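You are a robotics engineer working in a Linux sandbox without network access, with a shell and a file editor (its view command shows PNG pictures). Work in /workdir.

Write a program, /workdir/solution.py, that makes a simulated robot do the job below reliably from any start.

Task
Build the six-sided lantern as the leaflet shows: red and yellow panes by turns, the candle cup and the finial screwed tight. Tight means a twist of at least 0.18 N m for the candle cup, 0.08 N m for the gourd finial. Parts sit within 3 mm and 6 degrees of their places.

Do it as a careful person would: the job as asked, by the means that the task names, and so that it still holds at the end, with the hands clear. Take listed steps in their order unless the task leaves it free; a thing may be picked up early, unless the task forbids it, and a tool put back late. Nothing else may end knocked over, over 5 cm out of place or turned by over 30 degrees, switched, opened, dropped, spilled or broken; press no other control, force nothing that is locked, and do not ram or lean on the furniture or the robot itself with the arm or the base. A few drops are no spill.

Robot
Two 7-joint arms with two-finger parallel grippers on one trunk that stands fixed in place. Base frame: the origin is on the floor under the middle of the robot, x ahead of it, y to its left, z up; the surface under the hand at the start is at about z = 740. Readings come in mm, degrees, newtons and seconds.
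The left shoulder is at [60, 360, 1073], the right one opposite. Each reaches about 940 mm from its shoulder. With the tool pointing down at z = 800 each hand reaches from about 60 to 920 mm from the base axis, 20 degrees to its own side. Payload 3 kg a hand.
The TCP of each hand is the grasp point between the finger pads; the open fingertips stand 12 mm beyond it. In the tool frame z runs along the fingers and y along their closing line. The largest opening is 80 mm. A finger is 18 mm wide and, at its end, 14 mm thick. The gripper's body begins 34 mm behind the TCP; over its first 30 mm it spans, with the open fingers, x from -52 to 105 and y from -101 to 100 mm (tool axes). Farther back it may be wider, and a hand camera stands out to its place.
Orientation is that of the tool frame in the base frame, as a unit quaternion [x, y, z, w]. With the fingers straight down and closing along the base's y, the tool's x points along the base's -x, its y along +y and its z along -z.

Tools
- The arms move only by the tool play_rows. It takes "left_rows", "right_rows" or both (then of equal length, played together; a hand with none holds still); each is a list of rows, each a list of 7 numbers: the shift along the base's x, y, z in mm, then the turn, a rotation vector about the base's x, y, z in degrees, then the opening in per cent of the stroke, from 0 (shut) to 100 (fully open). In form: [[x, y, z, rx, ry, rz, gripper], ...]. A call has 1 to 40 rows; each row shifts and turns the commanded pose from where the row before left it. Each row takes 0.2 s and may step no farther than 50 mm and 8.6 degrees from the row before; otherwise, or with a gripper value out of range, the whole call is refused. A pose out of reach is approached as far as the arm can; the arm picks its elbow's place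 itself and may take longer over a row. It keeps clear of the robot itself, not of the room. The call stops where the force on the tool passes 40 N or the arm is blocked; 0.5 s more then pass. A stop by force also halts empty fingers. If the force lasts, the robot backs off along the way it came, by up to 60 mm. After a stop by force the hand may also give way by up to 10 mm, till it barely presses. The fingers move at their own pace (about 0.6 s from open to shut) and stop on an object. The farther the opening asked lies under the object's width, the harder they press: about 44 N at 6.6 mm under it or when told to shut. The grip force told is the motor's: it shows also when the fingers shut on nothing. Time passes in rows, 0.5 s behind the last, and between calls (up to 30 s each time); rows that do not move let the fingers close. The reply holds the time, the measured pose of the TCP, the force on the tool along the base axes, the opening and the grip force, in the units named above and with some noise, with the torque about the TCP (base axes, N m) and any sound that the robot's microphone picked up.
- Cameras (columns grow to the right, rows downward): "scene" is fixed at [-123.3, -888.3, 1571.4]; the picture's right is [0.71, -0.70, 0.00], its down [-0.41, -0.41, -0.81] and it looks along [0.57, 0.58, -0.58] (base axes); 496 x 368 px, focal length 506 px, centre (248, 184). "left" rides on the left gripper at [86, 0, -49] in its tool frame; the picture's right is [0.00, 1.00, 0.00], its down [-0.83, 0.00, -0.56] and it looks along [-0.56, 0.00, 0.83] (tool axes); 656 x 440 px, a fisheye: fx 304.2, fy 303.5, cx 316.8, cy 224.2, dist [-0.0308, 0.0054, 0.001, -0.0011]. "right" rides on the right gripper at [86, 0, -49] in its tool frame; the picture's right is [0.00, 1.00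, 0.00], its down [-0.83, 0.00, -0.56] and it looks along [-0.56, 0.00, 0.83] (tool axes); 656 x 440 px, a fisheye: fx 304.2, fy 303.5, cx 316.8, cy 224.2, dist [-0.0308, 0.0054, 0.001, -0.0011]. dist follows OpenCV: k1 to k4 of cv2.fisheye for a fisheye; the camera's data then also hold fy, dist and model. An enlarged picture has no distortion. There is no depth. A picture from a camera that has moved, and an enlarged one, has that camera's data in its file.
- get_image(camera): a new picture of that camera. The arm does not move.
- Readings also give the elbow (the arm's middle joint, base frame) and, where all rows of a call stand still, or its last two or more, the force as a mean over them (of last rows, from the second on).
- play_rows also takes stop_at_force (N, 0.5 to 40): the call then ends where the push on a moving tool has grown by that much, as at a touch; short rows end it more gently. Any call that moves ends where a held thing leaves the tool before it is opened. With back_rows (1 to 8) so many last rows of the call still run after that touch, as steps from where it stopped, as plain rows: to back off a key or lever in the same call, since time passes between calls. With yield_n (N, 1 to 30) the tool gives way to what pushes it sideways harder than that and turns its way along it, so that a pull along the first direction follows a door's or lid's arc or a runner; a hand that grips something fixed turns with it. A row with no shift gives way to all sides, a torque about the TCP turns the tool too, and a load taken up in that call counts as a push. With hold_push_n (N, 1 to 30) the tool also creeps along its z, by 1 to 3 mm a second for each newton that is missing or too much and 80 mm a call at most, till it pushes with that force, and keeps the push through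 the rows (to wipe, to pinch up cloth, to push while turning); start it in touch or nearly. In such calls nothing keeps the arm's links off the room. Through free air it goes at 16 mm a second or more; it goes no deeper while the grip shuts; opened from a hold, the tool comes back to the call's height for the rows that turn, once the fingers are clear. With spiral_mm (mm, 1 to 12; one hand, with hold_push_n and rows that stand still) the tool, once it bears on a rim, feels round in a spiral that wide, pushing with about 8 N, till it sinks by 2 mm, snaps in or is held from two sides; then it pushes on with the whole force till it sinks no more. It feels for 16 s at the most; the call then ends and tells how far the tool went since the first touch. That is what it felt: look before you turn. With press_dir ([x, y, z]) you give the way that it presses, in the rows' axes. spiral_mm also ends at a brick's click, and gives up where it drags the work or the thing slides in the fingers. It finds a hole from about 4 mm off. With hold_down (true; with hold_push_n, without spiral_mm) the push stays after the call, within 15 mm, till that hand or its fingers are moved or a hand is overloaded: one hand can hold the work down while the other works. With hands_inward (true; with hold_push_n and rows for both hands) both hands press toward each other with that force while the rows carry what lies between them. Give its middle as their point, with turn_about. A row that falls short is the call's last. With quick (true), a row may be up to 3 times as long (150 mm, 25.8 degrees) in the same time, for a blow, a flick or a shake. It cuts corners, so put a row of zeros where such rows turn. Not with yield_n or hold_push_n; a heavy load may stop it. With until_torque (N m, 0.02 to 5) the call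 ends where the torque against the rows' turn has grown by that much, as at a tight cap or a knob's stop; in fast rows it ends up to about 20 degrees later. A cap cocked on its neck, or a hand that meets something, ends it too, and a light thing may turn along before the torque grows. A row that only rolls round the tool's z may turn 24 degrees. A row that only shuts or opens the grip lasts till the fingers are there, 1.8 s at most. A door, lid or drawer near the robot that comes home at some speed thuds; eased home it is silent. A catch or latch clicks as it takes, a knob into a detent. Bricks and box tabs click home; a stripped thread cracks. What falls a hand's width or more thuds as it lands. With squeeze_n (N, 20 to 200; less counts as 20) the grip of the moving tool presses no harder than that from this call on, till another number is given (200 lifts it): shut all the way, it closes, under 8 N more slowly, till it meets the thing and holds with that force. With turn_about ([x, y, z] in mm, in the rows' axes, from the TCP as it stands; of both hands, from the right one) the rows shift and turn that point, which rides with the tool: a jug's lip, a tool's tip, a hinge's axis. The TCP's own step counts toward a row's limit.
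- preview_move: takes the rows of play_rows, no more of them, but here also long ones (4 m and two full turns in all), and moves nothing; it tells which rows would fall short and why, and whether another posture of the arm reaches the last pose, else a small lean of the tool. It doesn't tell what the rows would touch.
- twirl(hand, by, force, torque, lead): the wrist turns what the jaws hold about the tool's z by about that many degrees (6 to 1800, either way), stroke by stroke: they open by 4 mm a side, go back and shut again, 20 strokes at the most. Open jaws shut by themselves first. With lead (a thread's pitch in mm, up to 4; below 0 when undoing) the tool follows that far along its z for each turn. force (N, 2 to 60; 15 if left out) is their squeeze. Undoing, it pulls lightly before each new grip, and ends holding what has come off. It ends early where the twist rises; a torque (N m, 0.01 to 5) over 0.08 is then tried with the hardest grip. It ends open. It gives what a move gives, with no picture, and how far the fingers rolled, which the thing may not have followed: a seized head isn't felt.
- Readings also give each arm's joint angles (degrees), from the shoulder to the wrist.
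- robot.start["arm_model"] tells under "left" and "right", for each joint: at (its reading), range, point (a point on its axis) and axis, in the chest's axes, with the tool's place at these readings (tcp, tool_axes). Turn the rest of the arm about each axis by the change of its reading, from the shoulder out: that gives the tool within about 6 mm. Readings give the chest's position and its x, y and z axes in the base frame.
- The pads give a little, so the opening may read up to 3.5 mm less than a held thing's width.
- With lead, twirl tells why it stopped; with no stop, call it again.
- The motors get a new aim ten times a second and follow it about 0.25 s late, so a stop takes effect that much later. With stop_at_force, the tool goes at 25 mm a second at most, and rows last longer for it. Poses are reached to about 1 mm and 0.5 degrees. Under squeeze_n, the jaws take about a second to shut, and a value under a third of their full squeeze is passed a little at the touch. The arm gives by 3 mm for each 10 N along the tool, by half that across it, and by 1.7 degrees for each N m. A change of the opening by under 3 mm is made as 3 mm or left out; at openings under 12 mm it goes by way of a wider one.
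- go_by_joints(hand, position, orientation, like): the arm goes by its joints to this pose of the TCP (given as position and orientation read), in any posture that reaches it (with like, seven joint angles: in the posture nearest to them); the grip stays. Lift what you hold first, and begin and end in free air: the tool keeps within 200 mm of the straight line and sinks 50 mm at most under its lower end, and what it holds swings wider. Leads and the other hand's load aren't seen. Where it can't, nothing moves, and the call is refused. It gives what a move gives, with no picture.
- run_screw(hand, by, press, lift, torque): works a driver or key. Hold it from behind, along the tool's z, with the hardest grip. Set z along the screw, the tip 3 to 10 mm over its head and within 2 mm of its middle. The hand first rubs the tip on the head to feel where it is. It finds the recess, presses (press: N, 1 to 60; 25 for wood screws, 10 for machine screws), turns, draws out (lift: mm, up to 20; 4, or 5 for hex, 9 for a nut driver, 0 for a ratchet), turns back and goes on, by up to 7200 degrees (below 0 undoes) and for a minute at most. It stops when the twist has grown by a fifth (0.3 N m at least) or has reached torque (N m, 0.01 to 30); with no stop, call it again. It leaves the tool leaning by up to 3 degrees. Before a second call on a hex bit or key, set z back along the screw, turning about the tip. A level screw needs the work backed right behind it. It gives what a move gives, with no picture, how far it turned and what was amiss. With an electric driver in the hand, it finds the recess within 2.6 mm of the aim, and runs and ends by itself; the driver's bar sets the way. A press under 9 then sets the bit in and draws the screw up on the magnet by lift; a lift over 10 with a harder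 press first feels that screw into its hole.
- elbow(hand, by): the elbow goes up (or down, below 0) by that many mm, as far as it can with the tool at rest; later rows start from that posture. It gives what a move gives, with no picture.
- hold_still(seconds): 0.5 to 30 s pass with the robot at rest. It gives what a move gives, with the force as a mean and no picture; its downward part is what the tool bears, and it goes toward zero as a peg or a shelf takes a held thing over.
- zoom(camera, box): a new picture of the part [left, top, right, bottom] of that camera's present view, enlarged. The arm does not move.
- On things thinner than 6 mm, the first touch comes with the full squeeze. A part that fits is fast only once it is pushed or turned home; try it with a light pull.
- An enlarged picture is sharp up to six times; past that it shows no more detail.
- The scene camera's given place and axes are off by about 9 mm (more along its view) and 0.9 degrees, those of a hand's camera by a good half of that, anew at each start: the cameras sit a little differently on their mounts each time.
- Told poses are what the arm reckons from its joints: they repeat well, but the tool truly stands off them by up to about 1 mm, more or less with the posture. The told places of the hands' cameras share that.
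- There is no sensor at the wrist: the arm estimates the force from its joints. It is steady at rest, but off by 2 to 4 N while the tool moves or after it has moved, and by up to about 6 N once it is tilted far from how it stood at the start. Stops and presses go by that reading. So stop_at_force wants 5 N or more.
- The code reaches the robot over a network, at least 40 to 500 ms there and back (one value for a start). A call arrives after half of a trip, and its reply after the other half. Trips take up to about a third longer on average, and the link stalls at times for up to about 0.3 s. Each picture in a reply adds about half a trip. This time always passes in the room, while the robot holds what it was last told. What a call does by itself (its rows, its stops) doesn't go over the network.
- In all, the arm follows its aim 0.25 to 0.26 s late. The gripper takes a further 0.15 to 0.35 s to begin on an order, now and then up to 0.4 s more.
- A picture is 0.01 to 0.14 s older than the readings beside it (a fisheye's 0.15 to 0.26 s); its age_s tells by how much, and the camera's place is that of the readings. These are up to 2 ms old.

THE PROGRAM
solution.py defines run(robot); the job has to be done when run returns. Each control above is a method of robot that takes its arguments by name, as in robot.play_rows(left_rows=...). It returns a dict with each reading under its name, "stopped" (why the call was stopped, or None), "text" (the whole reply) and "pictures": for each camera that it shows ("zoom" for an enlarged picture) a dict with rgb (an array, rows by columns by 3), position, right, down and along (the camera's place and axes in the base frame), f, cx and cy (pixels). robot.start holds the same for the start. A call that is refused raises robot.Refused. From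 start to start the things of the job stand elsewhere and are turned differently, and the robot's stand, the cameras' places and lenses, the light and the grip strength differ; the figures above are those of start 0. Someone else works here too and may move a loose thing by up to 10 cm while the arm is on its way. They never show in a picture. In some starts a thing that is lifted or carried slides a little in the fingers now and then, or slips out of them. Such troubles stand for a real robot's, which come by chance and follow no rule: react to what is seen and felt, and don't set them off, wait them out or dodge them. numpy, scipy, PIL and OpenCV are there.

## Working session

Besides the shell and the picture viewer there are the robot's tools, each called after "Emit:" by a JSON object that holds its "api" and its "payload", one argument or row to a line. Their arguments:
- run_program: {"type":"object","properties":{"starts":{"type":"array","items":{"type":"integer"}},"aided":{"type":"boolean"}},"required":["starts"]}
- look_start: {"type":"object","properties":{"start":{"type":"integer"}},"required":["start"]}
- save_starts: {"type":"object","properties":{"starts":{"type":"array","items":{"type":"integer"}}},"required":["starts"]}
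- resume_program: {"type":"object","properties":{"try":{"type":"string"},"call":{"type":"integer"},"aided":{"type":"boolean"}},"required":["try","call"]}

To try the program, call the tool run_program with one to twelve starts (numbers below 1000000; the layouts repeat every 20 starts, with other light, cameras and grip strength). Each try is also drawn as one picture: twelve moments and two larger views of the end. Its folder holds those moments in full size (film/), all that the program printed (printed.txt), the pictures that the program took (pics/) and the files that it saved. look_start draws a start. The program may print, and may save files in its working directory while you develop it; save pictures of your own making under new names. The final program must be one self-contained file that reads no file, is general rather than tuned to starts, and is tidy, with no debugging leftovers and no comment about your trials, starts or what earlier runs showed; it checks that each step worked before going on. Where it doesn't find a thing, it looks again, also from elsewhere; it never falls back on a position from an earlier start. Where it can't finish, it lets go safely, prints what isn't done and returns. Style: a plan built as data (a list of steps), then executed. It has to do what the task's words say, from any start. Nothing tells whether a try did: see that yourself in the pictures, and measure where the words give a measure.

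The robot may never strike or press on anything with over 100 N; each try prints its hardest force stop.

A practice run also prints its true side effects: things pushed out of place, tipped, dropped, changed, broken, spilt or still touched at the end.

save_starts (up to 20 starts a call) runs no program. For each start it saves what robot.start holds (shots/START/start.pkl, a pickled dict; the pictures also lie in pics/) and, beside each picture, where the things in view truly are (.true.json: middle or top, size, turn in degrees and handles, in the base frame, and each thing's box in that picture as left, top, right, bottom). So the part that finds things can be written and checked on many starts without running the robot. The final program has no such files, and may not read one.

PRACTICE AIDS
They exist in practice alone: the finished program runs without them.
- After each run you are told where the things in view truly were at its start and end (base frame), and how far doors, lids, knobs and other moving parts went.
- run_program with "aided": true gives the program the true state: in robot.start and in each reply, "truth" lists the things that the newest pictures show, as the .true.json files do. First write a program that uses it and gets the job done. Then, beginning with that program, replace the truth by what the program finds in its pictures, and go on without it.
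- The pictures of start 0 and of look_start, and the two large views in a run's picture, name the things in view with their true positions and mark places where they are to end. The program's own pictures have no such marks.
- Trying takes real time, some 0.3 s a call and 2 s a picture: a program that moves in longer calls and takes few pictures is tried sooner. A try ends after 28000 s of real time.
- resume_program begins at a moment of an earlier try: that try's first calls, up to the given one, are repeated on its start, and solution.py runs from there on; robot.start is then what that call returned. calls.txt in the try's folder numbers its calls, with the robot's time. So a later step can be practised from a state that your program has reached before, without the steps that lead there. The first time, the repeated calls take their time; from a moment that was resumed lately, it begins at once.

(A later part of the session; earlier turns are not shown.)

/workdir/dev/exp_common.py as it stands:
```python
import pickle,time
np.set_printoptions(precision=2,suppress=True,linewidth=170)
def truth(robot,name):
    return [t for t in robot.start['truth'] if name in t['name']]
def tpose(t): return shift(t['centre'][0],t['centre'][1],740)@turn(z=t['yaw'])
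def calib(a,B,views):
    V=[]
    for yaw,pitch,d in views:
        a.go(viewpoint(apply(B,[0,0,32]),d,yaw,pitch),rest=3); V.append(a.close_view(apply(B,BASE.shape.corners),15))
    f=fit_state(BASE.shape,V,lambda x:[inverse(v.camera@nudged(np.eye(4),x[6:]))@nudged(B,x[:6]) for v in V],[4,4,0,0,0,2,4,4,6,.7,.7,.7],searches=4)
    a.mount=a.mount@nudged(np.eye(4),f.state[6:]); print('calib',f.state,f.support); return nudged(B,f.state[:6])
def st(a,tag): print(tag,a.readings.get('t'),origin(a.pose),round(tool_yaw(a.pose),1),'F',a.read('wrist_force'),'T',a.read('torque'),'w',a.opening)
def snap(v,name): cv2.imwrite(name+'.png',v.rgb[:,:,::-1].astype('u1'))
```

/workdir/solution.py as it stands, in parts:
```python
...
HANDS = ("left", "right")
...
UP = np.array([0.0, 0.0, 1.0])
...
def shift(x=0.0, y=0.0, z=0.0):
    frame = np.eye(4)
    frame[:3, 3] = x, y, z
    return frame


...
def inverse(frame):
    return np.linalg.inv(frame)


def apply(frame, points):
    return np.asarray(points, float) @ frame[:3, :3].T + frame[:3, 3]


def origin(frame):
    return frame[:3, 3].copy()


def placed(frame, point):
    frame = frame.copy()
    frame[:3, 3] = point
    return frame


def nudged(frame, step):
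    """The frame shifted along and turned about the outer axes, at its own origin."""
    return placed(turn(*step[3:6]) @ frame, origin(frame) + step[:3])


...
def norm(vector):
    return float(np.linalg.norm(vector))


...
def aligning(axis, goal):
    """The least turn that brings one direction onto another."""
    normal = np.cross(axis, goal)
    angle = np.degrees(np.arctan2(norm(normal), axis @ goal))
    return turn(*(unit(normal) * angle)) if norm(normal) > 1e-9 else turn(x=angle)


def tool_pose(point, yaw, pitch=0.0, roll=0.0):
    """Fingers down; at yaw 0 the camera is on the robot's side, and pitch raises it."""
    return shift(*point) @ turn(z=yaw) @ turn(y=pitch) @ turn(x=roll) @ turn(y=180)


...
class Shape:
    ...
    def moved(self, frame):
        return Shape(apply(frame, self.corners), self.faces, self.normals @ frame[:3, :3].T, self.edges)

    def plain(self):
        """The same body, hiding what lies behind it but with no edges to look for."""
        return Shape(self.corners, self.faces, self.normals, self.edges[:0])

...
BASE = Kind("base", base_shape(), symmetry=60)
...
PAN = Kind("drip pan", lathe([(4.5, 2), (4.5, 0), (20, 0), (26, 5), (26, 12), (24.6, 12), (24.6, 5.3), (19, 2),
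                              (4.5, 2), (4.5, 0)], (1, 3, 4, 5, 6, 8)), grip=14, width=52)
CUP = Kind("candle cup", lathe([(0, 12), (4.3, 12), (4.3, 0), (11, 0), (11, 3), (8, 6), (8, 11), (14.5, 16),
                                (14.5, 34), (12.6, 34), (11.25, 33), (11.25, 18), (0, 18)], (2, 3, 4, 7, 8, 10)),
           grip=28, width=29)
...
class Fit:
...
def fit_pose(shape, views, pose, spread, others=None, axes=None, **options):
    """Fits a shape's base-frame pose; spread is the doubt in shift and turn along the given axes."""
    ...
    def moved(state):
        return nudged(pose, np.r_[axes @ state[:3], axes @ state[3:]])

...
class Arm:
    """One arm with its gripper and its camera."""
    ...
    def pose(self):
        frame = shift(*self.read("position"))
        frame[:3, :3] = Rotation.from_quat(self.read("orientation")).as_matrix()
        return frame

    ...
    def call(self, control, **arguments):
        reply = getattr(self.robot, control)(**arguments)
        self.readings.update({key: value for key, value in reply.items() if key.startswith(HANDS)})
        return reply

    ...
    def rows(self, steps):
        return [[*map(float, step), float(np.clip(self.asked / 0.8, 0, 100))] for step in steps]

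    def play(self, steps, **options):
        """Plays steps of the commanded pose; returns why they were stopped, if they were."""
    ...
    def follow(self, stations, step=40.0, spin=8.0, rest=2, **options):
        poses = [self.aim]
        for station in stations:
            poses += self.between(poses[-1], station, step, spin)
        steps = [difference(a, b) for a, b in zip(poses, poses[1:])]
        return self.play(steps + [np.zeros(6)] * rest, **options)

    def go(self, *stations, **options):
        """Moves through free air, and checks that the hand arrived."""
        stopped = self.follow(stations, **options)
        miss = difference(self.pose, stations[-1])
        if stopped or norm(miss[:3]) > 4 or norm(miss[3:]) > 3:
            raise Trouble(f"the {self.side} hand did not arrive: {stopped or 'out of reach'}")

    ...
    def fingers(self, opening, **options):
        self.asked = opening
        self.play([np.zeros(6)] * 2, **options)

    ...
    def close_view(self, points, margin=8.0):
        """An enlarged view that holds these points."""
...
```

View /workdir/start0/pics/000_scene.png

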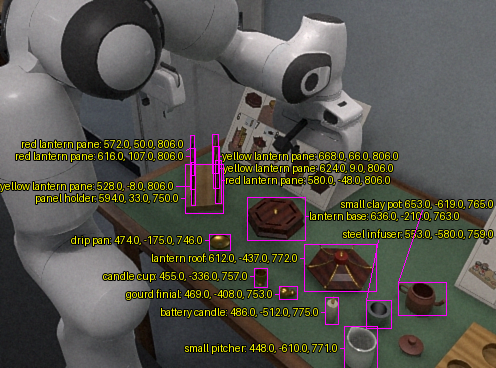

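```bash
cd /workdir; ls runs runs/007*; python3 -c "
import json
for s in [18,10]:
    import pickle
    d=pickle.load(open(f'shots/{s}/start.pkl','rb'))
    print(d.keys())
    seen={}
    for c in ['scene','left','right']:
        t=json.load(open(f'shots/{s}/pics/000_{c}.true.json'))
        tt=t if isinstance(t,list) else t.get('things',t)
        for x in tt: seen[(x['name'],tuple(x.get('centre',[])))]=x
    for k,x in seen.items(): print({a:b for a,b in x.items() if a!='box'})
"; cat runs/007*/calls.txt | cut -c1-150
```

```text
runs:
002_start10
003_start10
004_start10
005_start12
006_start18
007_start18

runs/007_start18:
calls.txt
film
film.png
pan_base0.png
pan_base1.png
pan_in0.png
pan_in1.png
pics
printed.txt
solution.py
dict_keys(['stopped', 'text', 't', 'left_position', 'left_orientation', 'left_wrist_force', 'left_torque', 'left_grip_width', 'left_gripper_force', 'left_joint angles', 'left_elbow', 'right_position', 'right_orientation', 'right_wrist_force', 'right_torque', 'right_grip_width', 'right_gripper_force', 'right_joint angles', 'right_elbow', 'chest position', 'chest axes', 'pictures', 'arm_model'])
{'name': 'lantern base', 'centre': [543.0, -24.0, 763.0], 'size': [152.0, 132.0, 46.0], 'yaw': 75.0, 'tilt': 0, 'foot_top_z': [740.0, 786.0]}
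{'name': 'drip pan', 'centre': [381.0, -131.0, 746.0], 'size': [52.0, 52.0, 12.0], 'yaw': -103.0, 'tilt': 0, 'foot_top_z': [740.0, 752.0]}
{'name': 'battery candle', 'centre': [403.0, -328.0, 775.0], 'size': [22.0, 22.0, 70.0], 'yaw': 139.0, 'tilt': 0, 'foot_top_z': [740.0, 810.0]}
{'name': 'red lantern pane', 'centre': [489.0, 297.0, 806.0], 'size': [50.0, 6.0, 119.0], 'yaw': -102.0, 'tilt': 6, 'foot_top_z': [746.0, 865.0]}
{'name': 'yellow lantern pane', 'centre': [553.0, 283.0, 806.0], 'size': [50.0, 6.0, 119.0], 'yaw': -102.0, 'tilt': 6, 'foot_top_z': [746.0, 865.0]}
{'name': 'red lantern pane', 'centre': [474.0, 226.0, 806.0], 'size': [50.0, 6.0, 119.0], 'yaw': -102.0, 'tilt': 6, 'foot_top_z': [746.0, 865.0]}
{'name': 'yellow lantern pane', 'centre': [538.0, 212.0, 806.0], 'size': [50.0, 6.0, 119.0], 'yaw': -102.0, 'tilt': 6, 'foot_top_z': [746.0, 865.0]}
{'name': 'red lantern pane', 'centre': [523.0, 142.0, 806.0], 'size': [50.0, 6.0, 119.0], 'yaw': -102.0, 'tilt': 6, 'foot_top_z': [746.0, 865.0]}
{'name': 'yellow lantern pane', 'centre': [459.0, 156.0, 806.0], 'size': [50.0, 6.0, 119.0], 'yaw': -102.0, 'tilt': 6, 'foot_top_z': [746.0, 865.0]}
{'name': 'lantern roof', 'centre': [581.0, -242.0, 772.0], 'size': [152.0, 132.0, 64.0], 'yaw': -87.0, 'tilt': 0, 'foot_top_z': [740.0, 804.0]}
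{'name': 'candle cup', 'centre': [413.0, -241.0, 757.0], 'size': [30.0, 30.0, 34.0], 'yaw': -66.0, 'tilt': 0, 'foot_top_z': [740.0, 774.0]}
{'name': 'gourd finial', 'centre': [349.0, -237.0, 753.0], 'size': [27.0, 27.0, 38.0], 'yaw': 104.0, 'tilt': 90, 'foot_top_z': [740.0, 767.0]}
{'name': 'panel holder', 'centre': [500.0, 220.0, 750.0], 'size': [204.0, 100.0, 20.0], 'yaw': -102.0, 'tilt': 0, 'foot_top_z': [740.0, 760.0]}
{'name': 'leaflet', 'centre': [844.0, 0.0, 873.0], 'size': [420.0, 193.0, 265.0], 'yaw': -84.0, 'tilt': 0, 'foot_top_z': [740.0, 1005.0]}
{'name': 'steel infuser', 'centre': [503.0, -430.0, 759.0], 'size': [48.0, 48.0, 39.0], 'yaw': -90.0, 'tilt': 0, 'foot_top_z': [740.0, 779.0]}
{'name': 'small pitcher', 'centre': [398.0, -460.0, 771.0], 'size': [54.0, 54.0, 62.0], 'yaw': -110.0, 'tilt': 0, 'foot_top_z': [740.0, 802.0]}
dict_keys(['stopped', 'text', 't', 'left_position', 'left_orientation', 'left_wrist_force', 'left_torque', 'left_grip_width', 'left_gripper_force', 'left_joint angles', 'left_elbow', 'right_position', 'right_orientation', 'right_wrist_force', 'right_torque', 'right_grip_width', 'right_gripper_force', 'right_joint angles', 'right_elbow', 'chest position', 'chest axes', 'pictures', 'arm_model'])
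{'name': 'lantern base', 'centre': [627.0, 46.0, 763.0], 'size': [152.0, 132.0, 46.0], 'yaw': -90.0, 'tilt': 0, 'foot_top_z': [740.0, 786.0]}
{'name': 'drip pan', 'centre': [489.0, 15.0, 746.0], 'size': [52.0, 52.0, 12.0], 'yaw': -96.0, 'tilt': 0, 'foot_top_z': [740.0, 752.0]}
{'name': 'battery candle', 'centre': [435.0, -90.0, 775.0], 'size': [22.0, 22.0, 70.0], 'yaw': -126.0, 'tilt': 0, 'foot_top_z': [740.0, 810.0]}
{'name': 'red lantern pane', 'centre': [439.0, 309.0, 806.0], 'size': [50.0, 6.0, 119.0], 'yaw': -63.0, 'tilt': 6, 'foot_top_z': [746.0, 865.0]}
{'name': 'yellow lantern pane', 'centre': [498.0, 340.0, 806.0], 'size': [50.0, 6.0, 119.0], 'yaw': -63.0, 'tilt': 6, 'foot_top_z': [746.0, 865.0]}
{'name': 'red lantern pane', 'centre': [472.0, 245.0, 806.0], 'size': [50.0, 6.0, 119.0], 'yaw': -63.0, 'tilt': 6, 'foot_top_z': [746.0, 865.0]}
{'name': 'yellow lantern pane', 'centre': [531.0, 276.0, 806.0], 'size': [50.0, 6.0, 119.0], 'yaw': -63.0, 'tilt': 6, 'foot_top_z': [746.0, 865.0]}
{'name': 'red lantern pane', 'centre': [564.0, 212.0, 806.0], 'size': [50.0, 6.0, 119.0], 'yaw': -63.0, 'tilt': 6, 'foot_top_z': [746.0, 865.0]}
{'name': 'yellow lantern pane', 'centre': [505.0, 181.0, 806.0], 'size': [50.0, 6.0, 119.0], 'yaw': -63.0, 'tilt': 6, 'foot_top_z': [746.0, 865.0]}
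{'name': 'lantern roof', 'centre': [632.0, -210.0, 772.0], 'size': [152.0, 132.0, 64.0], 'yaw': -68.0, 'tilt': 0, 'foot_top_z': [740.0, 804.0]}
{'name': 'candle cup', 'centre': [454.0, -185.0, 757.0], 'size': [30.0, 30.0, 34.0], 'yaw': -84.0, 'tilt': 0, 'foot_top_z': [740.0, 774.0]}
{'name': 'gourd finial', 'centre': [504.0, -118.0, 753.0], 'size': [27.0, 27.0, 38.0], 'yaw': -174.0, 'tilt': 90, 'foot_top_z': [740.0, 767.0]}
{'name': 'panel holder', 'centre': [496.0, 258.0, 750.0], 'size': [204.0, 100.0, 20.0], 'yaw': -63.0, 'tilt': 0, 'foot_top_z': [740.0, 760.0]}
{'name': 'steel infuser', 'centre': [553.0, -380.0, 759.0], 'size': [48.0, 48.0, 39.0], 'yaw': -90.0, 'tilt': 0, 'foot_top_z': [740.0, 779.0]}
{'name': 'small pitcher', 'centre': [448.0, -410.0, 771.0], 'size': [54.0, 54.0, 62.0], 'yaw': -110.0, 'tilt': 0, 'foot_top_z': [740.0, 802.0]}
{'name': 'leaflet', 'centre': [895.0, -21.0, 873.0], 'size': [420.0, 193.0, 265.0], 'yaw': -84.0, 'tilt': 0, 'foot_top_z': [740.0, 1005.0]}
1 2.6 s play_rows
2 5.3 s play_rows
3 5.4 s zoom
4 9.0 s play_rows
5 9.1 s zoom
6 12.7 s play_rows
7 12.8 s zoom
8 18.4 s play_rows
9 19.4 s play_rows
10 20.3 s play_rows
11 21.3 s play_rows
12 22.3 s play_rows
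13 23.2 s play_rows
14 24.2 s play_rows
15 26.0 s play_rows
16 27.4 s play_rows
17 28.7 s play_rows
18 30.1 s play_rows
19 31.5 s play_rows
20 32.8 s play_rows
21 34.2 s play_rows
22 36.0 s play_rows
23 37.0 s play_rows
24 37.9 s play_rows
25 38.9 s play_rows
26 39.9 s play_rows
27 40.8 s play_rows
28 41.8 s play_rows
29 43.6 s play_rows
30 45.0 s play_rows
31 46.3 s play_rows
32 47.7 s play_rows
33 49.1 s play_rows
34 50.4 s play_rows
35 51.8 s play_rows
36 53.6 s play_rows
37 54.6 s play_rows
38 55.5 s play_rows
39 56.5 s play_rows
40 57.5 s play_rows
41 58.5 s play_rows
42 59.4 s play_rows
43 61.2 s play_rows
44 62.5 s play_rows
45 63.9 s play_rows
46 65.3 s play_rows
47 66.7 s play_rows
48 68.1 s play_rows
49 69.5 s play_rows
50 73.7 s play_rows
51 73.7 s zoom
52 75.6 s play_rows
53 77.3 s play_rows
54 78.7 s play_rows
55 80.9 s play_rows
56 81.0 s zoom
57 81.1 s zoom
58 82.6 s play_rows
59 83.8 s play_rows
60 84.9 s play_rows
61 85.0 s zoom
62 85.2 s zoom
63 86.6 s play_rows
64 87.8 s play_rows
65 89.5 s play_rows
66 90.7 s play_rows
67 92.1 s play_rows
68 94.8 s play_rows
69 94.9 s zoom
70 96.5 s play_rows
```

```bash
cd /workdir; cat > /tmp/e.py <<'EOF'
def servo(a,goal,I,n=4,tol=.3):
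    for j in range(n):
        e=origin(goal)-origin(a.pose@I)
        if norm(e[:2])<tol: break
        a.play([np.r_[e,0,0,0],np.zeros(6)])
    return e
def run(robot):
    t0=time.time()
    rd=dict(robot.start); L=Arm(robot,'left',rd); a=Arm(robot,'right',rd)
    L.go(tool_pose([400,500,1100],0))
    B=calib(a,tpose(truth(robot,'base')[0]),[(-50,0,200),(40,22,190),(130,0,200)])
    for kind,name,seat,entry,yaw,grip in [(PAN,'pan',32,46,0,13.5),(CUP,'cup',34,46,80,26)]:
        P=tpose(truth(robot,name)[0])
        a.asked=kind.width+16
        a.go(placed(a.pose,origin(a.pose)*[1,1,0]+[0,0,880]),tool_pose(apply(P,[0,0,kind.grip+60]),yaw),rest=3)
        v=a.close_view(apply(P,kind.shape.corners)); f=fit_pose(kind.shape,[v],P,[2,2,.5,0,0,0]); P=f.pose; print(name,f.state,f.support)
        G=tool_pose(apply(P,[0,0,grip]),yaw); a.follow([shift(z=4)@G],step=15); print(servo(a,shift(z=4)@G,np.eye(4))); a.play([np.r_[0,0,G[2,3]-a.pose[2,3],0,0,0],np.zeros(6)]); st(a,'pre')
        a.fingers(0,squeeze_n=40); st(a,'gripped'); I=inverse(a.pose)@P
        a.go(shift(z=55)@a.aim); st(a,'lifted')
        v=a.close_view(apply(a.pose@I,kind.shape.corners)); f=fit_pose(kind.shape,[v],v.tool@I,[1.5,1,1.5,1,2,0],axes=v.tool); I=inverse(v.tool)@f.pose; print(' in',f.state,f.support,origin(I),I[:3,2])
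        G=B@shift(z=entry+6); T=tool_pose(origin(G)+[0,0,grip],yaw); a.go(T,rest=3)
        for i in range(2):
            v=a.close_view(apply(a.pose@I,kind.shape.corners)); f=fit_pose(kind.shape,[v],v.tool@I,[1.5,1,1.5,1,2,0],axes=v.tool); I=inverse(v.tool)@f.pose; print(' in',f.state,f.support,origin(I),I[:3,2]); snap(v,f'{name}_in{i}')
            v=a.close_view(apply(B,BASE.shape.corners)); f=fit_pose(BASE.shape,[v],B,[1.5,1.5,.5,0,0,1],others=kind.shape.moved(v.tool@I).plain()); B=f.pose; print(' base',f.state,f.support); snap(v,f'{name}_base{i}')
            H=a.pose@I; goal=placed(aligning(H[:3,2],UP)@H,apply(B,[0,0,entry+2])); T=goal@inverse(I); a.go(T,rest=3)
            print(servo(a,goal,I))
        s=a.play([np.r_[0,0,-(entry+3-seat)/4,0,0,0]]*4,stop_at_force=7); st(a,'down'); print(s,origin(inverse(B)@a.pose@I))
        if kind is PAN:
            a.fingers(kind.width+10); a.go(shift(z=50)@a.aim)
    print('wall',time.time()-t0)
    snap(a.close_view(apply(B,[[-30,-30,30],[30,30,70],[30,-30,30],[-30,30,70]])),'cup_on')
    for i in range(4):
        r=a.call('twirl',hand='right',by=720,lead=1.25,torque=0.25); a.aim=a.pose; st(a,'twirl'); print({k:v for k,v in r.items() if not k.startswith(('left','right_','chest','truth','text','pictures'))})
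        v=a.close_view(apply(B,BASE.shape.corners)); f=fit_pose(BASE.shape,[v],B,[3,3,.5,0,0,10],searches=3,others=PAN.shape.moved(B@shift(z=32)).plain()); B=f.pose; print(' base',f.state,f.support)
        C=placed(B,apply(B,[0,0,0])*[1,1,0]+[0,0,a.pose[2,3]-grip]); v=a.close_view(apply(C,CUP.shape.corners)); f=fit_pose(CUP.shape,[v],C,[1,1,3,1,1,0]); print(' cup',origin(inverse(B)@f.pose),f.support); snap(v,f'tw{i}')
        print('wall',time.time()-t0)
EOF
cat src/*.py dev/exp_common.py /tmp/e.py > solution.py
```

```text
(no output)
```

Emit:
{"api": "run_program", "payload": {
  "starts": [18],
  "aided": true
}}

```text
start 18: the program crashed; ended at 56 s after 43 calls; force stops 0; side effects: none; picture: runs/008_start18/film.png
truly, at the start (base frame, mm): lantern base middle [543.0, -24.0, 763.0], turned 75.0 degrees; drip pan middle [381.0, -131.0, 746.0], turned -103.0 degrees; battery candle middle [403.0, -328.0, 775.0], turned 139.0 degrees; red lantern pane middle [489.0, 297.0, 806.0], turned -102.0 degrees; yellow lantern pane middle [553.0, 283.0, 806.0], turned -102.0 degrees; red lantern pane middle [474.0, 226.0, 806.0], turned -102.0 degrees; yellow lantern pane middle [538.0, 212.0, 806.0], turned -102.0 degrees; red lantern pane middle [523.0, 142.0, 806.0], turned -102.0 degrees; yellow lantern pane middle [459.0, 156.0, 806.0], turned -102.0 degrees; lantern roof middle [581.0, -242.0, 772.0], turned -87.0 degrees; candle cup middle [413.0, -241.0, 757.0], turned -66.0 degrees; gourd finial middle [349.0, -237.0, 753.0], turned 104.0 degrees; panel holder middle [500.0, 220.0, 750.0], turned -102.0 degrees; leaflet middle [844.0, 0.0, 873.0], turned -84.0 degrees; steel infuser middle [503.0, -430.0, 759.0], turned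 -90.0 degrees; small pitcher middle [398.0, -460.0, 771.0], turned -110.0 degrees
truly, at the end (base frame, mm): lantern base middle [543.0, -24.0, 763.0], turned 75.0 degrees; drip pan middle [543.0, -24.0, 778.0], turned -103.0 degrees; battery candle middle [403.0, -328.0, 775.0], turned 139.0 degrees; red lantern pane middle [489.0, 297.0, 806.0], turned -102.0 degrees; yellow lantern pane middle [553.0, 283.0, 806.0], turned -102.0 degrees; red lantern pane middle [474.0, 226.0, 806.0], turned -102.0 degrees; yellow lantern pane middle [538.0, 212.0, 806.0], turned -102.0 degrees; red lantern pane middle [523.0, 142.0, 806.0], turned -102.0 degrees; yellow lantern pane middle [459.0, 156.0, 806.0], turned -102.0 degrees; lantern roof middle [581.0, -242.0, 772.0], turned -87.0 degrees; candle cup middle [438.0, -261.0, 754.0], turned -98.0 degrees; gourd finial middle [349.0, -237.0, 753.0], turned 104.0 degrees; steel infuser middle [503.0, -430.0, 759.0], turned -90.0 degrees; small clay pot middle [603.0, -469.0, 765.0], turned -78.0 degrees
calib [-0.11 -0.48  0.    0.    0.   -0.13  2.73 -0.69  1.87  0.71  0.13  0.42] 0.8292634149236618
pan [ 0.8  -1.   -0.65  0.    0.    0.  ] 0.8312536744255189
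[ 0.9  -0.2   0.25]
pre 0.0 [ 382.2 -132.2  753.4] 0.1 F [0.1, -1.9, 1.6] T [0.13, -0.05, -0.05] w 68.0
gripped 0.0 [ 382.2 -132.2  753.3] 0.1 F [0.1, -2.0, 1.5] T [0.13, -0.05, -0.05] w 49.8
lifted 0.0 [ 381.7 -132.3  808.6] -0.0 F [0.7, -2.2, -2.1] T [0.13, 0.19, 0.04] w 49.8
 in [-0.14 -0.3  -0.02  0.1   0.1   0.  ] 0.7752610972248212 [ 0.23 -0.19 13.93] [ 0.    0.01 -1.  ]
 in [ 0.03 -0.01 -0.01  0.02  0.02  0.  ] 0.8106978711143541 [ 0.26 -0.19 13.92] [ 0.    0.01 -1.  ]
 base [ 0.09 -0.06 -0.75  0.    0.    0.06] 0.8219844207547352
[ 0.85 -0.01  0.18]
 in [ 0.01 -0.   -0.   -0.01  0.    0.  ] 0.8109495446288041 [ 0.27 -0.19 13.92] [-0.    0.01 -1.  ]
 base [0.13 0.12 0.06 0.   0.   0.01] 0.8381165886637931
[-0.31 -0.68  0.74]
down 0.0 [543.7 -25.  785.1] 0.0 F [0.3, -2.2, 0.4] T [0.04, -0.05, 0.1] w 49.8
None [-0.61 -0.49 31.86]
cup [ 0.25 -0.06 -0.47  0.    0.    0.  ] 0.8593282839420361
[-0.05  0.24 -0.57]
pre 0.0 [ 413.3 -241.6  765.3] 79.9 F [0.4, 0.1, -0.2] T [0.0, 0.04, 0.09] w 44.6
gripped 0.0 [ 413.2 -241.6  765.3] 79.9 F [0.2, -0.3, -0.5] T [0.02, 0.04, 0.09] w 29.4
Traceback (most recent call last):
  File "solution.py", line 657, in run
    a.go(shift(z=55)@a.aim); st(a,'lifted')
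    ~~~~^^^^^^^^^^^^^^^^^^^
  File "solution.py", line 575, in go
    stopped = self.follow(stations, **options)
  File "solution.py", line 571, in follow
    return self.play(steps + [np.zeros(6)] * rest, **options)
           ~~~~~~~~~^^^^^^^^^^^^^^^^^^^^^^^^^^^^^^^^^^^^^^^^^
  File "solution.py", line 562, in play
    raise Lost(reply["stopped"])
<run_path>.Lost: stopped in row 4 (right hand): the held thing left the tool; the commanded pose is now the measured one
```

Emit:
{"api": "run_program", "payload": {
  "starts": [38],
  "aided": true
}}

```text
start 38: the program ran to its end; ended at 280 s after 67 calls; force stops 0; side effects: none; picture: runs/009_start38/film.png
truly, at the start (base frame, mm): lantern base middle [543.0, -24.0, 763.0], turned 75.0 degrees; drip pan middle [381.0, -132.0, 746.0], turned -103.0 degrees; battery candle middle [403.0, -328.0, 775.0], turned 139.0 degrees; red lantern pane middle [489.0, 296.0, 806.0], turned -102.0 degrees; yellow lantern pane middle [553.0, 283.0, 806.0], turned -102.0 degrees; red lantern pane middle [474.0, 226.0, 806.0], turned -102.0 degrees; yellow lantern pane middle [538.0, 212.0, 806.0], turned -102.0 degrees; red lantern pane middle [523.0, 142.0, 806.0], turned -102.0 degrees; yellow lantern pane middle [459.0, 156.0, 806.0], turned -102.0 degrees; lantern roof middle [580.0, -242.0, 772.0], turned -88.0 degrees; candle cup middle [413.0, -242.0, 757.0], turned -66.0 degrees; gourd finial middle [349.0, -237.0, 753.0], turned 104.0 degrees; panel holder middle [500.0, 220.0, 750.0], turned -102.0 degrees; leaflet middle [844.0, 0.0, 873.0], turned -84.0 degrees; steel infuser middle [503.0, -430.0, 759.0], turned -90.0 degrees; small clay pot middle [603.0, -469.0, 765.0], turned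 -78.0 degrees
truly, at the end (base frame, mm): lantern base middle [538.0, -27.0, 763.0], turned 96.0 degrees; drip pan middle [538.0, -27.0, 778.0], turned -81.0 degrees; battery candle middle [403.0, -328.0, 775.0], turned 139.0 degrees; red lantern pane middle [489.0, 296.0, 806.0], turned -102.0 degrees; yellow lantern pane middle [553.0, 283.0, 806.0], turned -102.0 degrees; red lantern pane middle [474.0, 226.0, 806.0], turned -102.0 degrees; yellow lantern pane middle [538.0, 212.0, 806.0], turned -102.0 degrees; red lantern pane middle [523.0, 142.0, 806.0], turned -102.0 degrees; yellow lantern pane middle [459.0, 156.0, 806.0], turned -102.0 degrees; lantern roof middle [580.0, -242.0, 772.0], turned -88.0 degrees; candle cup middle [538.0, -27.0, 791.0], turned -49.0 degrees; gourd finial middle [349.0, -237.0, 753.0], turned 104.0 degrees; panel holder middle [500.0, 220.0, 750.0], turned -102.0 degrees; leaflet middle [844.0, 0.0, 873.0], turned -84.0 degrees; steel infuser middle [503.0, -430.0, 759.0], turned -90.0 degrees; small clay pot middle [603.0, -469.0, 765.0], turned -78.0 degrees
2 0.18]
 in [-0.01 -0.    0.01  0.01 -0.01  0.  ] 0.8121528470704868 [-0.37 -0.11 14.39] [-0. -0. -1.]
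 base [ 0.07 -0.04 -0.24  0.    0.   -0.04] 0.84305972588052
[ 0.07  0.07 -0.55]
down 0.0 [542.8 -24.  786.1] 0.1 F [0.0, 1.3, 1.6] T [-0.06, 0.09, 0.21] w 49.7
None [-0.13 -0.58 32.15]
cup [ 0.01  0.98 -0.    0.    0.    0.  ] 0.8715485390500987
[ 0.01 -0.12  0.4 ]
pre 0.0 [ 412.8 -241.1  766.6] 80.1 F [0.4, 1.2, 1.6] T [-0.2, 0.02, 0.14] w 44.8
gripped 0.0 [ 412.8 -241.1  766.6] 80.1 F [0.5, 1.1, 1.7] T [-0.2, 0.02, 0.13] w 29.4
lifted 0.0 [ 413.  -240.7  821.3] 80.1 F [-0.4, -0.1, 0.1] T [0.09, -0.12, 0.13] w 29.4
 in [-0.16  0.08  0.41  0.02  0.04  0.  ] 0.7808277797540997 [-0.22 -0.01 27.02] [-0. -0. -1.]
 in [ 0.03  0.   -0.02  0.02 -0.    0.  ] 0.8351471015972468 [-0.19 -0.01 27.  ] [-0. -0. -1.]
 base [-0.1  -0.07  0.48  0.    0.   -0.11] 0.7716243369358028
[-0.32 -0.52 -0.06]
 in [ 0.    0.   -0.   -0.01 -0.01  0.  ] 0.8390886183472934 [-0.19 -0.01 27.  ] [-0. -0. -1.]
 base [ 0.03  0.13 -0.1   0.    0.    0.05] 0.777491801357876
[-0.59  0.41  0.23]
down 0.0 [541.8 -23.4 806.7] 80.1 F [0.1, 1.3, 0.4] T [-0.34, -0.01, 0.17] w 29.4
stopped in row 4 (right hand): the force on the tool changed by as much as was asked; the commanded pose now lies on the row's line, as far along as the tool got [ 0.32  0.81 39.76]
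wall 82.29719257354736
twirl 0.0 [541.2 -25.3 804.7] -100.4 F [1.3, 1.3, 1.0] T [-0.2, 0.12, 0.03] w 46.2
{'stopped': None, 't': 116.2, 'fingers rolled': 720.0, 'strokes': 5}
 base [-1.48 -1.9  -0.22  0.    0.   -3.24] 0.6780806689457878
 cup [-0.56  0.01 36.09] 0.7877871584012925
wall 145.00689959526062
twirl 0.0 [540.9 -27.3 803.1] -100.9 F [1.5, -0.4, -0.8] T [0.01, 0.09, 0.09] w 45.6
{'stopped': None, 't': 169.3, 'fingers rolled': 720.0, 'strokes': 5}
 base [-0.22 -1.86  0.05  0.    0.   -1.58] 0.6825776076766779
 cup [-0.56 -0.01 33.65] 0.7199549583070465
wall 225.61420440673828
twirl 0.0 [539.2 -27.5 802.5] -101.6 F [-0.1, -0.3, 0.5] T [0.15, -0.01, 0.15] w 45.1
{'stopped': None, 't': 224.6, 'fingers rolled': 720.0, 'strokes': 5}
 base [-0.81 -1.14  0.27  0.    0.    9.62] 0.15422535387615774
 cup [ 0.87  1.15 33.49] 0.727418024093392
wall 306.5380051136017
twirl 0.0 [537.7 -26.8 802.2] -101.1 F [0.3, 1.6, 0.1] T [-0.12, -0.01, 0.17] w 45.1
{'stopped': None, 't': 279.3, 'fingers rolled': 720.0, 'strokes': 5}
 base [-2.69  1.61 -0.37  0.    0.   16.72] 0.7566264338681471
 cup [-0.38  0.2  33.75] 0.7262282981883526
wall 381.5805711746216
```

View /workdir/runs/008_start18/film.png

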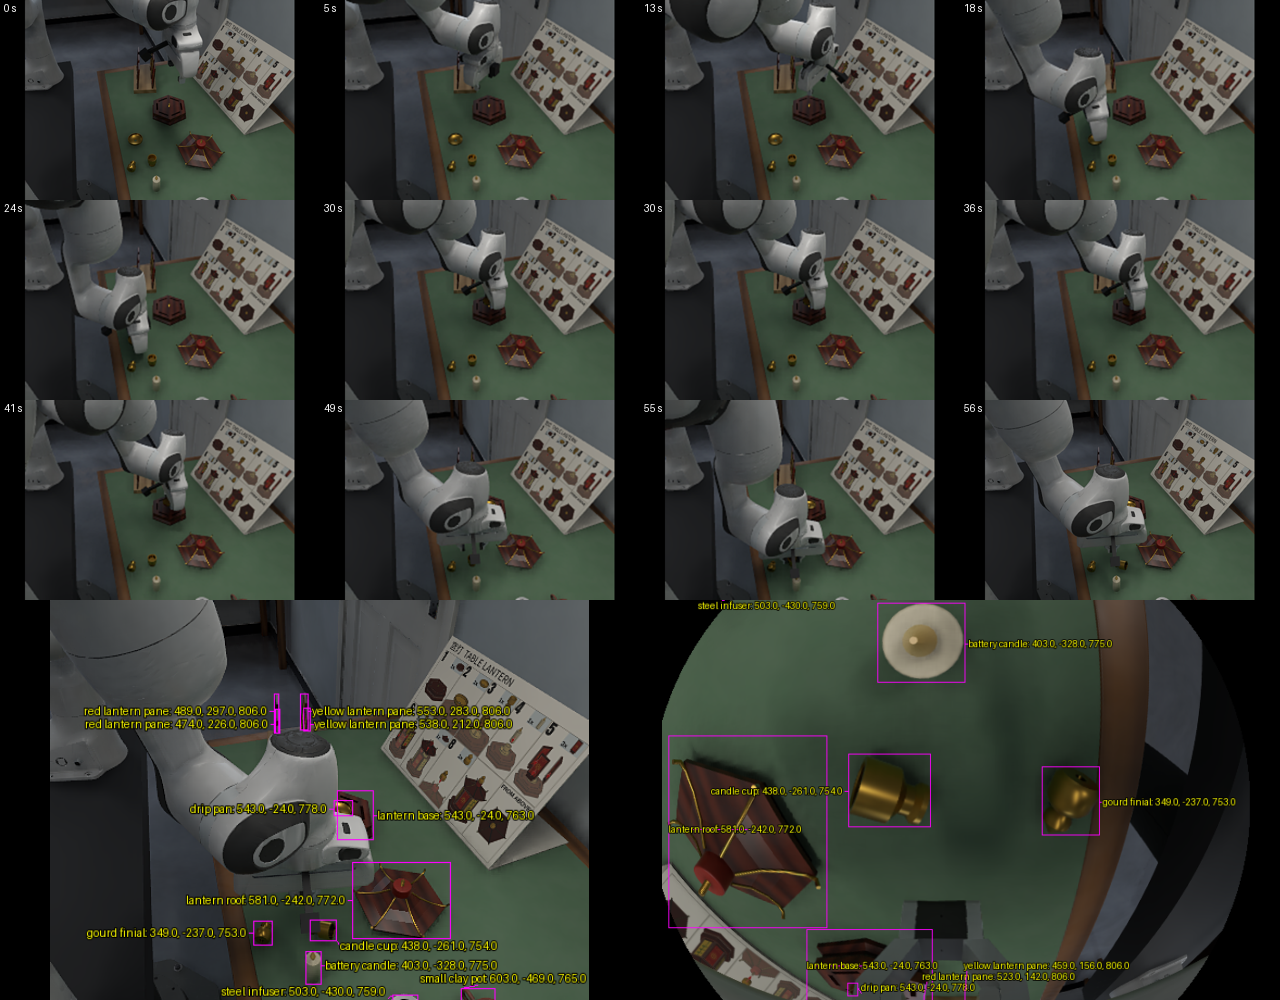

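```bash
cd /workdir; tail -22 runs/009_start38/calls.txt; cat > /tmp/e.py <<'EOF'
def boot(robot):
    rd=dict(robot.start)
    if 'pictures' not in rd or 'left' not in rd['pictures'] or 'right' not in rd['pictures']:
        robot.start['pictures']={s:robot.get_image(camera=s)['pictures'][s] for s in HANDS}
    if 'left_position' not in rd or 'right_position' not in rd:
        r=robot.hold_still(seconds=.5); rd.update(r); robot.start.update({k:v for k,v in r.items() if k!='pictures'})
    robot.start.setdefault('chest position',[0,0,1073])
    return Arm(robot,'left',rd),Arm(robot,'right',rd)
def base_yaw(a):
    r=a.robot.get_image(camera='right'); t=[t for t in r['truth'] if 'base' in t['name'] or 'cup' in t['name']]
    return [(x['name'][-4:],x['centre'],x['yaw']) for x in t]
def run(robot):
    print(robot.start.keys()); print(robot.start['text'])
    L,a=boot(robot)
    a.fingers(0,squeeze_n=44); st(a,'gripped'); print(base_yaw(a))
    r=a.call('play_rows',right_rows=a.rows([np.zeros(6)]*8),hold_push_n=20,hold_down=True); st(a,'pressed'); print(r['text'])
    for i in range(40):
        r=a.call('play_rows',right_rows=a.rows([np.r_[0,0,0,0,0,-1.5]]*2+[np.zeros(6)]*2),hold_push_n=20,hold_down=True); st(a,'t%d'%i)
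        if r['stopped'] or 'sound' in r['text'] or 'crack' in r['text']: print(r['text'])
        if i%4==3: print(base_yaw(a))
EOF
cat src/*.py dev/exp_common.py /tmp/e.py > solution.py
```

```text
46 64.5 s play_rows
47 64.7 s zoom
48 65.0 s zoom
49 66.6 s play_rows
50 67.7 s play_rows
51 68.7 s play_rows
52 69.8 s play_rows
53 70.9 s play_rows
54 72.5 s play_rows
55 72.7 s zoom
56 116.2 s twirl
57 116.4 s zoom
58 116.7 s zoom
59 169.3 s twirl
60 169.4 s zoom
61 169.8 s zoom
62 224.6 s twirl
63 224.8 s zoom
64 225.1 s zoom
65 279.3 s twirl
66 279.5 s zoom
67 279.8 s zoom
```

Emit:
{"api": "resume_program", "payload": {
  "try": "009_start38",
  "call": 59,
  "aided": true
}}

```text
start 38: the program ran to its end; ended at 217 s after 55 calls; force stops 0; side effects: lantern cup is still touched; picture: runs/010_start38/film.png
truly, at the start (base frame, mm): lantern base middle [543.0, -24.0, 763.0], turned 75.0 degrees; drip pan middle [381.0, -132.0, 746.0], turned -103.0 degrees; battery candle middle [403.0, -328.0, 775.0], turned 139.0 degrees; red lantern pane middle [489.0, 296.0, 806.0], turned -102.0 degrees; yellow lantern pane middle [553.0, 283.0, 806.0], turned -102.0 degrees; red lantern pane middle [474.0, 226.0, 806.0], turned -102.0 degrees; yellow lantern pane middle [538.0, 212.0, 806.0], turned -102.0 degrees; red lantern pane middle [523.0, 142.0, 806.0], turned -102.0 degrees; yellow lantern pane middle [459.0, 156.0, 806.0], turned -102.0 degrees; lantern roof middle [580.0, -242.0, 772.0], turned -88.0 degrees; candle cup middle [413.0, -242.0, 757.0], turned -66.0 degrees; gourd finial middle [349.0, -237.0, 753.0], turned 104.0 degrees; panel holder middle [500.0, 220.0, 750.0], turned -102.0 degrees; leaflet middle [844.0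, 0.0, 873.0], turned -84.0 degrees; steel infuser middle [503.0, -430.0, 759.0], turned -90.0 degrees; small clay pot middle [603.0, -469.0, 765.0], turned -78.0 degrees
truly, at the end (base frame, mm): lantern base middle [542.0, -26.0, 763.0], turned 67.0 degrees; drip pan middle [542.0, -26.0, 778.0], turned -111.0 degrees; battery candle middle [403.0, -328.0, 775.0], turned 139.0 degrees; red lantern pane middle [489.0, 296.0, 806.0], turned -102.0 degrees; yellow lantern pane middle [553.0, 283.0, 806.0], turned -102.0 degrees; red lantern pane middle [474.0, 226.0, 806.0], turned -102.0 degrees; yellow lantern pane middle [538.0, 212.0, 806.0], turned -102.0 degrees; red lantern pane middle [523.0, 142.0, 806.0], turned -102.0 degrees; yellow lantern pane middle [459.0, 156.0, 806.0], turned -102.0 degrees; lantern roof middle [580.0, -242.0, 772.0], turned -88.0 degrees; candle cup middle [542.0, -26.0, 791.0], turned -82.0 degrees; gourd finial middle [349.0, -237.0, 753.0], turned 104.0 degrees; panel holder middle [500.0, 220.0, 750.0], turned -102.0 degrees; leaflet middle [844.0, 0.0, 873.0], turned -84.0 degrees; steel infuser middle [503.0, -430.0, 759.0], turned -90.0 degrees
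 -127.7 F [-0.5, -1.5, 21.6] T [0.43, 0.61, 0.12] w 28.4
t17 169.3 [542.6 -26.2 802.6] -127.8 F [-2.4, 0.9, 19.2] T [-0.55, -0.23, 0.57] w 28.4
t18 169.3 [542.6 -26.2 802.6] -127.8 F [-1.3, 1.3, 18.4] T [-0.83, -0.47, 0.5] w 28.4
t19 169.3 [542.6 -26.2 802.6] -127.8 F [-1.2, 1.6, 18.3] T [-0.78, -0.42, 0.5] w 28.4
[('base', [542.0, -26.0, 763.0], 67.0), (' cup', [542.0, -26.0, 791.0], -82.0)]
t20 169.3 [542.8 -25.9 802.6] -127.7 F [1.5, 1.2, 18.8] T [-0.32, -0.38, 0.03] w 28.4
t21 169.3 [542.8 -25.8 802.6] -127.8 F [2.1, 1.2, 18.8] T [-0.29, -0.32, 0.12] w 28.4
t22 169.3 [542.8 -25.8 802.6] -127.8 F [-3.0, 2.4, 19.1] T [-0.87, -0.56, 0.38] w 28.4
t23 169.3 [542.8 -25.8 802.6] -127.8 F [-0.4, 1.9, 18.0] T [-0.6, -0.43, 0.4] w 28.4
[('base', [542.0, -26.0, 763.0], 67.0), (' cup', [542.0, -26.0, 791.0], -82.0)]
t24 169.3 [542.8 -25.7 802.6] -127.8 F [-1.0, 1.2, 19.3] T [-0.11, 0.27, 0.28] w 28.4
t25 169.3 [542.8 -25.7 802.6] -127.8 F [0.0, 0.7, 19.9] T [0.04, 0.44, 0.3] w 28.4
t26 169.3 [542.8 -25.7 802.6] -127.8 F [1.1, 0.0, 20.4] T [0.12, 0.58, 0.18] w 28.4
t27 169.3 [542.8 -25.6 802.6] -127.8 F [1.1, -0.5, 21.0] T [0.27, 0.69, 0.1] w 28.4
[('base', [542.0, -26.0, 763.0], 67.0), (' cup', [542.0, -26.0, 791.0], -82.0)]
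t28 169.3 [542.8 -25.6 802.6] -127.8 F [0.7, 1.1, 19.8] T [-0.52, -0.6, 0.48] w 28.4
t29 169.3 [542.9 -25.6 802.6] -127.8 F [1.9, 1.4, 19.0] T [-0.47, -0.28, 0.23] w 28.4
t30 169.3 [542.9 -25.6 802.6] -127.8 F [2.0, 1.8, 18.9] T [-0.27, -0.25, 0.28] w 28.4
t31 169.3 [542.9 -25.5 802.6] -127.8 F [-0.3, 1.7, 18.5] T [-0.61, -0.38, 0.45] w 28.4
[('base', [542.0, -26.0, 763.0], 67.0), (' cup', [542.0, -26.0, 791.0], -82.0)]
t32 169.3 [542.9 -25.5 802.6] -127.8 F [-1.5, 1.6, 18.4] T [-0.6, -0.28, 0.49] w 28.4
t33 169.3 [542.9 -25.5 802.6] -127.8 F [-1.6, 0.8, 20.3] T [-0.15, 0.18, 0.31] w 28.4
t34 169.3 [542.9 -25.4 802.6] -127.8 F [1.1, 0.0, 21.4] T [0.2, 0.63, 0.18] w 28.4
t35 169.3 [542.9 -25.4 802.6] -127.8 F [-0.8, 0.7, 20.1] T [0.17, 0.34, 0.31] w 28.4
[('base', [542.0, -26.0, 763.0], 67.0), (' cup', [542.0, -26.0, 791.0], -82.0)]
t36 169.3 [542.9 -25.4 802.6] -127.8 F [0.2, 0.5, 20.9] T [0.17, 0.59, 0.06] w 28.4
t37 169.3 [542.9 -25.4 802.6] -127.8 F [1.6, 0.6, 21.5] T [0.35, 0.67, 0.11] w 28.4
t38 169.3 [542.9 -25.4 802.6] -127.8 F [-1.2, 1.9, 19.6] T [-0.24, 0.2, 0.4] w 28.4
t39 169.3 [542.8 -25.2 802.4] -127.8 F [-2.3, 2.5, 18.8] T [-0.59, -0.38, 0.46] w 28.4
[('base', [542.0, -26.0, 763.0], 67.0), (' cup', [542.0, -26.0, 791.0], -82.0)]
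```

```bash
cd /workdir; head -c 4200 runs/010_start38/printed.txt; grep -c . runs/010_start38/printed.txt
```

```text
dict_keys(['stopped', 'text', 't', 'left_position', 'left_orientation', 'left_wrist_force', 'left_mean force', 'left_torque', 'left_grip_width', 'left_gripper_force', 'left_joint angles', 'left_elbow', 'right_position', 'right_orientation', 'right_wrist_force', 'right_mean force', 'right_torque', 'right_grip_width', 'right_gripper_force', 'right_joint angles', 'right_elbow', 'chest position', 'chest axes', 'fingers rolled', 'strokes', 'truth', 'pictures', 'arm_model'])
t: 169.3
left_position: [400.0, 499.5, 1100.7]
left_orientation: [-0.001, 1.0, -0.002, -0.001]
left_wrist_force: [0.8, -2.7, 1.4]
left_mean force: [0.9, -2.54, 0.88]
left_torque: [0.14, -0.02, -0.05]
left_grip_width: 79.9
left_gripper_force: 0.1
left_joint angles: [-6.6, -34.6, -13.9, 146.4, -8.4, 67.7, -14.8]
left_elbow: [-55.0, 367.1, 1379.0]
right_position: [540.8, -27.0, 803.2]
right_orientation: [0.771, 0.637, 0.002, 0.0]
right_wrist_force: [1.5, -0.4, -0.8]
right_mean force: [1.52, -0.63, -0.82]
right_torque: [0.01, 0.09, 0.09]
right_grip_width: 45.6
right_gripper_force: 0.0
right_joint angles: [59.0, 33.8, -23.5, 118.3, 24.5, 32.2, 119.0]
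right_elbow: [211.1, -171.8, 1292.9]
chest position: [0.1, 0.1, 1073.1]
chest axes: [[1.0, 0.0, 0.0], [0.0, 1.0, 0.0], [0.0, 0.0, 1.0]]
fingers rolled: 720.0
strokes: 5
gripped 169.3 [540.8 -27.1 803.2] -100.9 F [1.4, -0.6, -0.7] T [0.01, 0.08, 0.09] w 28.6
[('base', [541.0, -27.0, 763.0], 70.0), (' cup', [541.0, -27.0, 791.0], -58.0)]
pressed 169.3 [540.9 -27.  803.1] -100.9 F [-5.6, -5.1, 19.7] T [-0.06, 0.21, 0.08] w 28.4
t: 173.9
left_position: [399.5, 499.4, 1100.9]
left_orientation: [-0.001, 1.0, -0.002, -0.001]
left_wrist_force: [1.0, -2.5, 2.0]
left_mean force: [1.03, -2.5, 1.85]
left_torque: [0.2, 0.04, -0.07]
left_grip_width: 79.9
left_gripper_force: 0.1
left_joint angles: [-6.6, -34.6, -13.9, 146.4, -8.4, 67.7, -14.8]
left_elbow: [-55.0, 367.1, 1379.0]
right_position: [540.9, -27.0, 803.1]
right_orientation: [0.771, 0.637, 0.003, 0.0]
right_wrist_force: [-5.6, -5.1, 19.7]
right_mean force: [-5.14, -4.92, 18.29]
right_still pressing with: 20
right_torque: [-0.06, 0.21, 0.08]
right_grip_width: 28.4
right_gripper_force: 36.8
right_joint angles: [58.9, 33.9, -23.3, 118.2, 24.6, 32.1, 118.9]
right_elbow: [212.0, -172.0, 1293.1]
right joints allow a turn about the tool's z of: [20.0, -360.0]
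chest position: [-0.4, -0.0, 1073.1]
chest axes: [[1.0, 0.0, 0.0005], [0.0, 1.0, 0.0001], [-0.0005, -0.0001, 1.0]]
t0 169.3 [541.1 -26.8 803. ] -103.5 F [-4.7, -4.7, 19.7] T [-0.07, 0.21, 0.02] w 28.4
t1 169.3 [541.2 -26.7 802.9] -106.8 F [-5.6, -5.1, 19.3] T [-0.04, 0.2, 0.15] w 28.4
t2 169.3 [541.3 -26.7 802.8] -109.5 F [-5.2, -1.6, 18.8] T [-0.24, 0.33, 0.19] w 28.4
t3 169.3 [541.4 -26.8 802.9] -112.4 F [-5.9, -2.4, 19.5] T [0.08, 0.08, 0.09] w 28.4
[('base', [542.0, -27.0, 763.0], 70.0), (' cup', [542.0, -27.0, 791.0], -68.0)]
t4 169.3 [541.5 -26.8 802.8] -115.3 F [-6.0, -2.1, 21.4] T [-0.11, 0.0, 0.3] w 28.4
t5 169.3 [541.6 -26.7 802.7] -118.2 F [-4.1, -2.4, 19.1] T [-0.03, 0.16, 0.31] w 28.4
t6 169.3 [541.9 -26.7 802.7] -121.7 F [-4.9, -0.2, 22.3] T [-0.3, 0.04, 0.54] w 28.4
t7 169.3 [542.7 -26.7 802.5] -124.5 F [-2.8, -0.9, 21.3] T [0.17, 0.46, 0.43] w 28.4
[('base', [543.0, -27.0, 763.0], 69.0), (' cup', [543.0, -27.0, 791.0], -79.0)]
t8 169.3 [542.9 -27.1 802.6] -127.2 F [-1.7, 1.2, 19.2] T [-0.64, -0.12, 0.58] w 28.4
t9 169.3 [542.5 -26.9 802.6] -127.5 F [2.6, -1.8, 19.9] T [-0.19, 0.09, 0.16] w 28.4
t10 169.3 [542.4 -26.6 802.6] -127.7 F [-2.5, -0.7, 20.2] T [-0.39, 0.04, 0.62] w 28.4
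t11 169.3 [542.4 -26.6 802.6] -127.7 F [-0.3, -1.9, 21.4] T [0.3, 0.63, 0.06] w 28.4
[('base', [542.0, -27.0, 763.0], 67.0), (' cup', [542.0, -27.0, 791.0], -82.0)]
t12 169.3 [542.5 -26.5 802.6] -127.7 F [0.9, -1.3, 18.6] T [-0.28, -0.35, 0.35] w 28.4
t13 169.3 [542.5 -26.4 802.6] -127.7 F [-2.8, -1.1, 19.3] T [-0.49, -0.21, 0.6] w 28.4
t14 169.3 [542.5 -26.4 802.6] -127.7 F [-2.0, -0.3, 19.2] T [-0.5, -0.46, 0.49] w 28.4
t15 169.3 [542.6 -26.3 802.6] -127.7 F [-1.2, 0.5, 19.3] T [-0.65, -0.29, 0.42] w 28.4
[('base', [542.0, -26.0, 763.0], 67.0), (' cup', [542.0, -26.0, 791.0], -82.0)]
t16 169.3 [542.6 -26.3 802.6] -127.7 F [-0.5, -1100
```

```bash
cd /workdir; cat >> dev/exp_common.py <<'EOF'
def boot(robot):
    rd=dict(robot.start)
    if 'pictures' not in rd or 'left' not in rd['pictures'] or 'right' not in rd['pictures']:
        robot.start['pictures']={s:robot.get_image(camera=s)['pictures'][s] for s in HANDS}
    if 'left_position' not in rd or 'right_position' not in rd:
        r=robot.hold_still(seconds=.5); rd.update(r); robot.start.update({k:v for k,v in r.items() if k!='pictures'})
    robot.start.setdefault('chest position',[0,0,1073])
    return Arm(robot,'left',rd),Arm(robot,'right',rd)
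def base_yaw(a,names=('base','cup')):
    r=a.robot.get_image(camera='right'); t=[t for t in r['truth'] if any(n in t['name'] for n in names)]
    return [(x['name'][-4:],x['centre'],x['yaw']) for x in t]
def servo(a,goal,I,n=4,tol=.3):
    for j in range(n):
        e=origin(goal)-origin(a.pose@I)
        if norm(e[:2])<tol: break
        a.play([np.r_[e,0,0,0],np.zeros(6)])
    return e
def extra(r): return {k:v for k,v in r.items() if not k.startswith(('left','right_','chest','truth','text','pictures')) and v is not None}
EOF
cat > /tmp/e.py <<'EOF'
def run(robot):
    L,a=boot(robot)
    a.go(nudged(a.aim,np.r_[0,0,0,0,0,170]))
    a.fingers(0,squeeze_n=44); st(a,'gripped'); print(base_yaw(a))
    for push,n,step,ut in [(8,10,3,.15),(8,10,3,None),(15,10,3,.25),(15,10,3,None),(30,15,3,.4),(30,10,3,None),(30,10,3,None)]:
        o={'until_torque':ut} if ut else {}
        r=a.call('play_rows',right_rows=a.rows([np.zeros(6)]*6),hold_push_n=push,hold_down=True); st(a,'pressed')
        r=a.call('play_rows',right_rows=a.rows([np.r_[0,0,0,0,0,-step]]*n),hold_push_n=push,hold_down=True,**o); st(a,'turned'); print(push,ut,extra(r)); print(base_yaw(a))
EOF
cat src/*.py dev/exp_common.py /tmp/e.py > solution.py
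```

```text
(no output)
```

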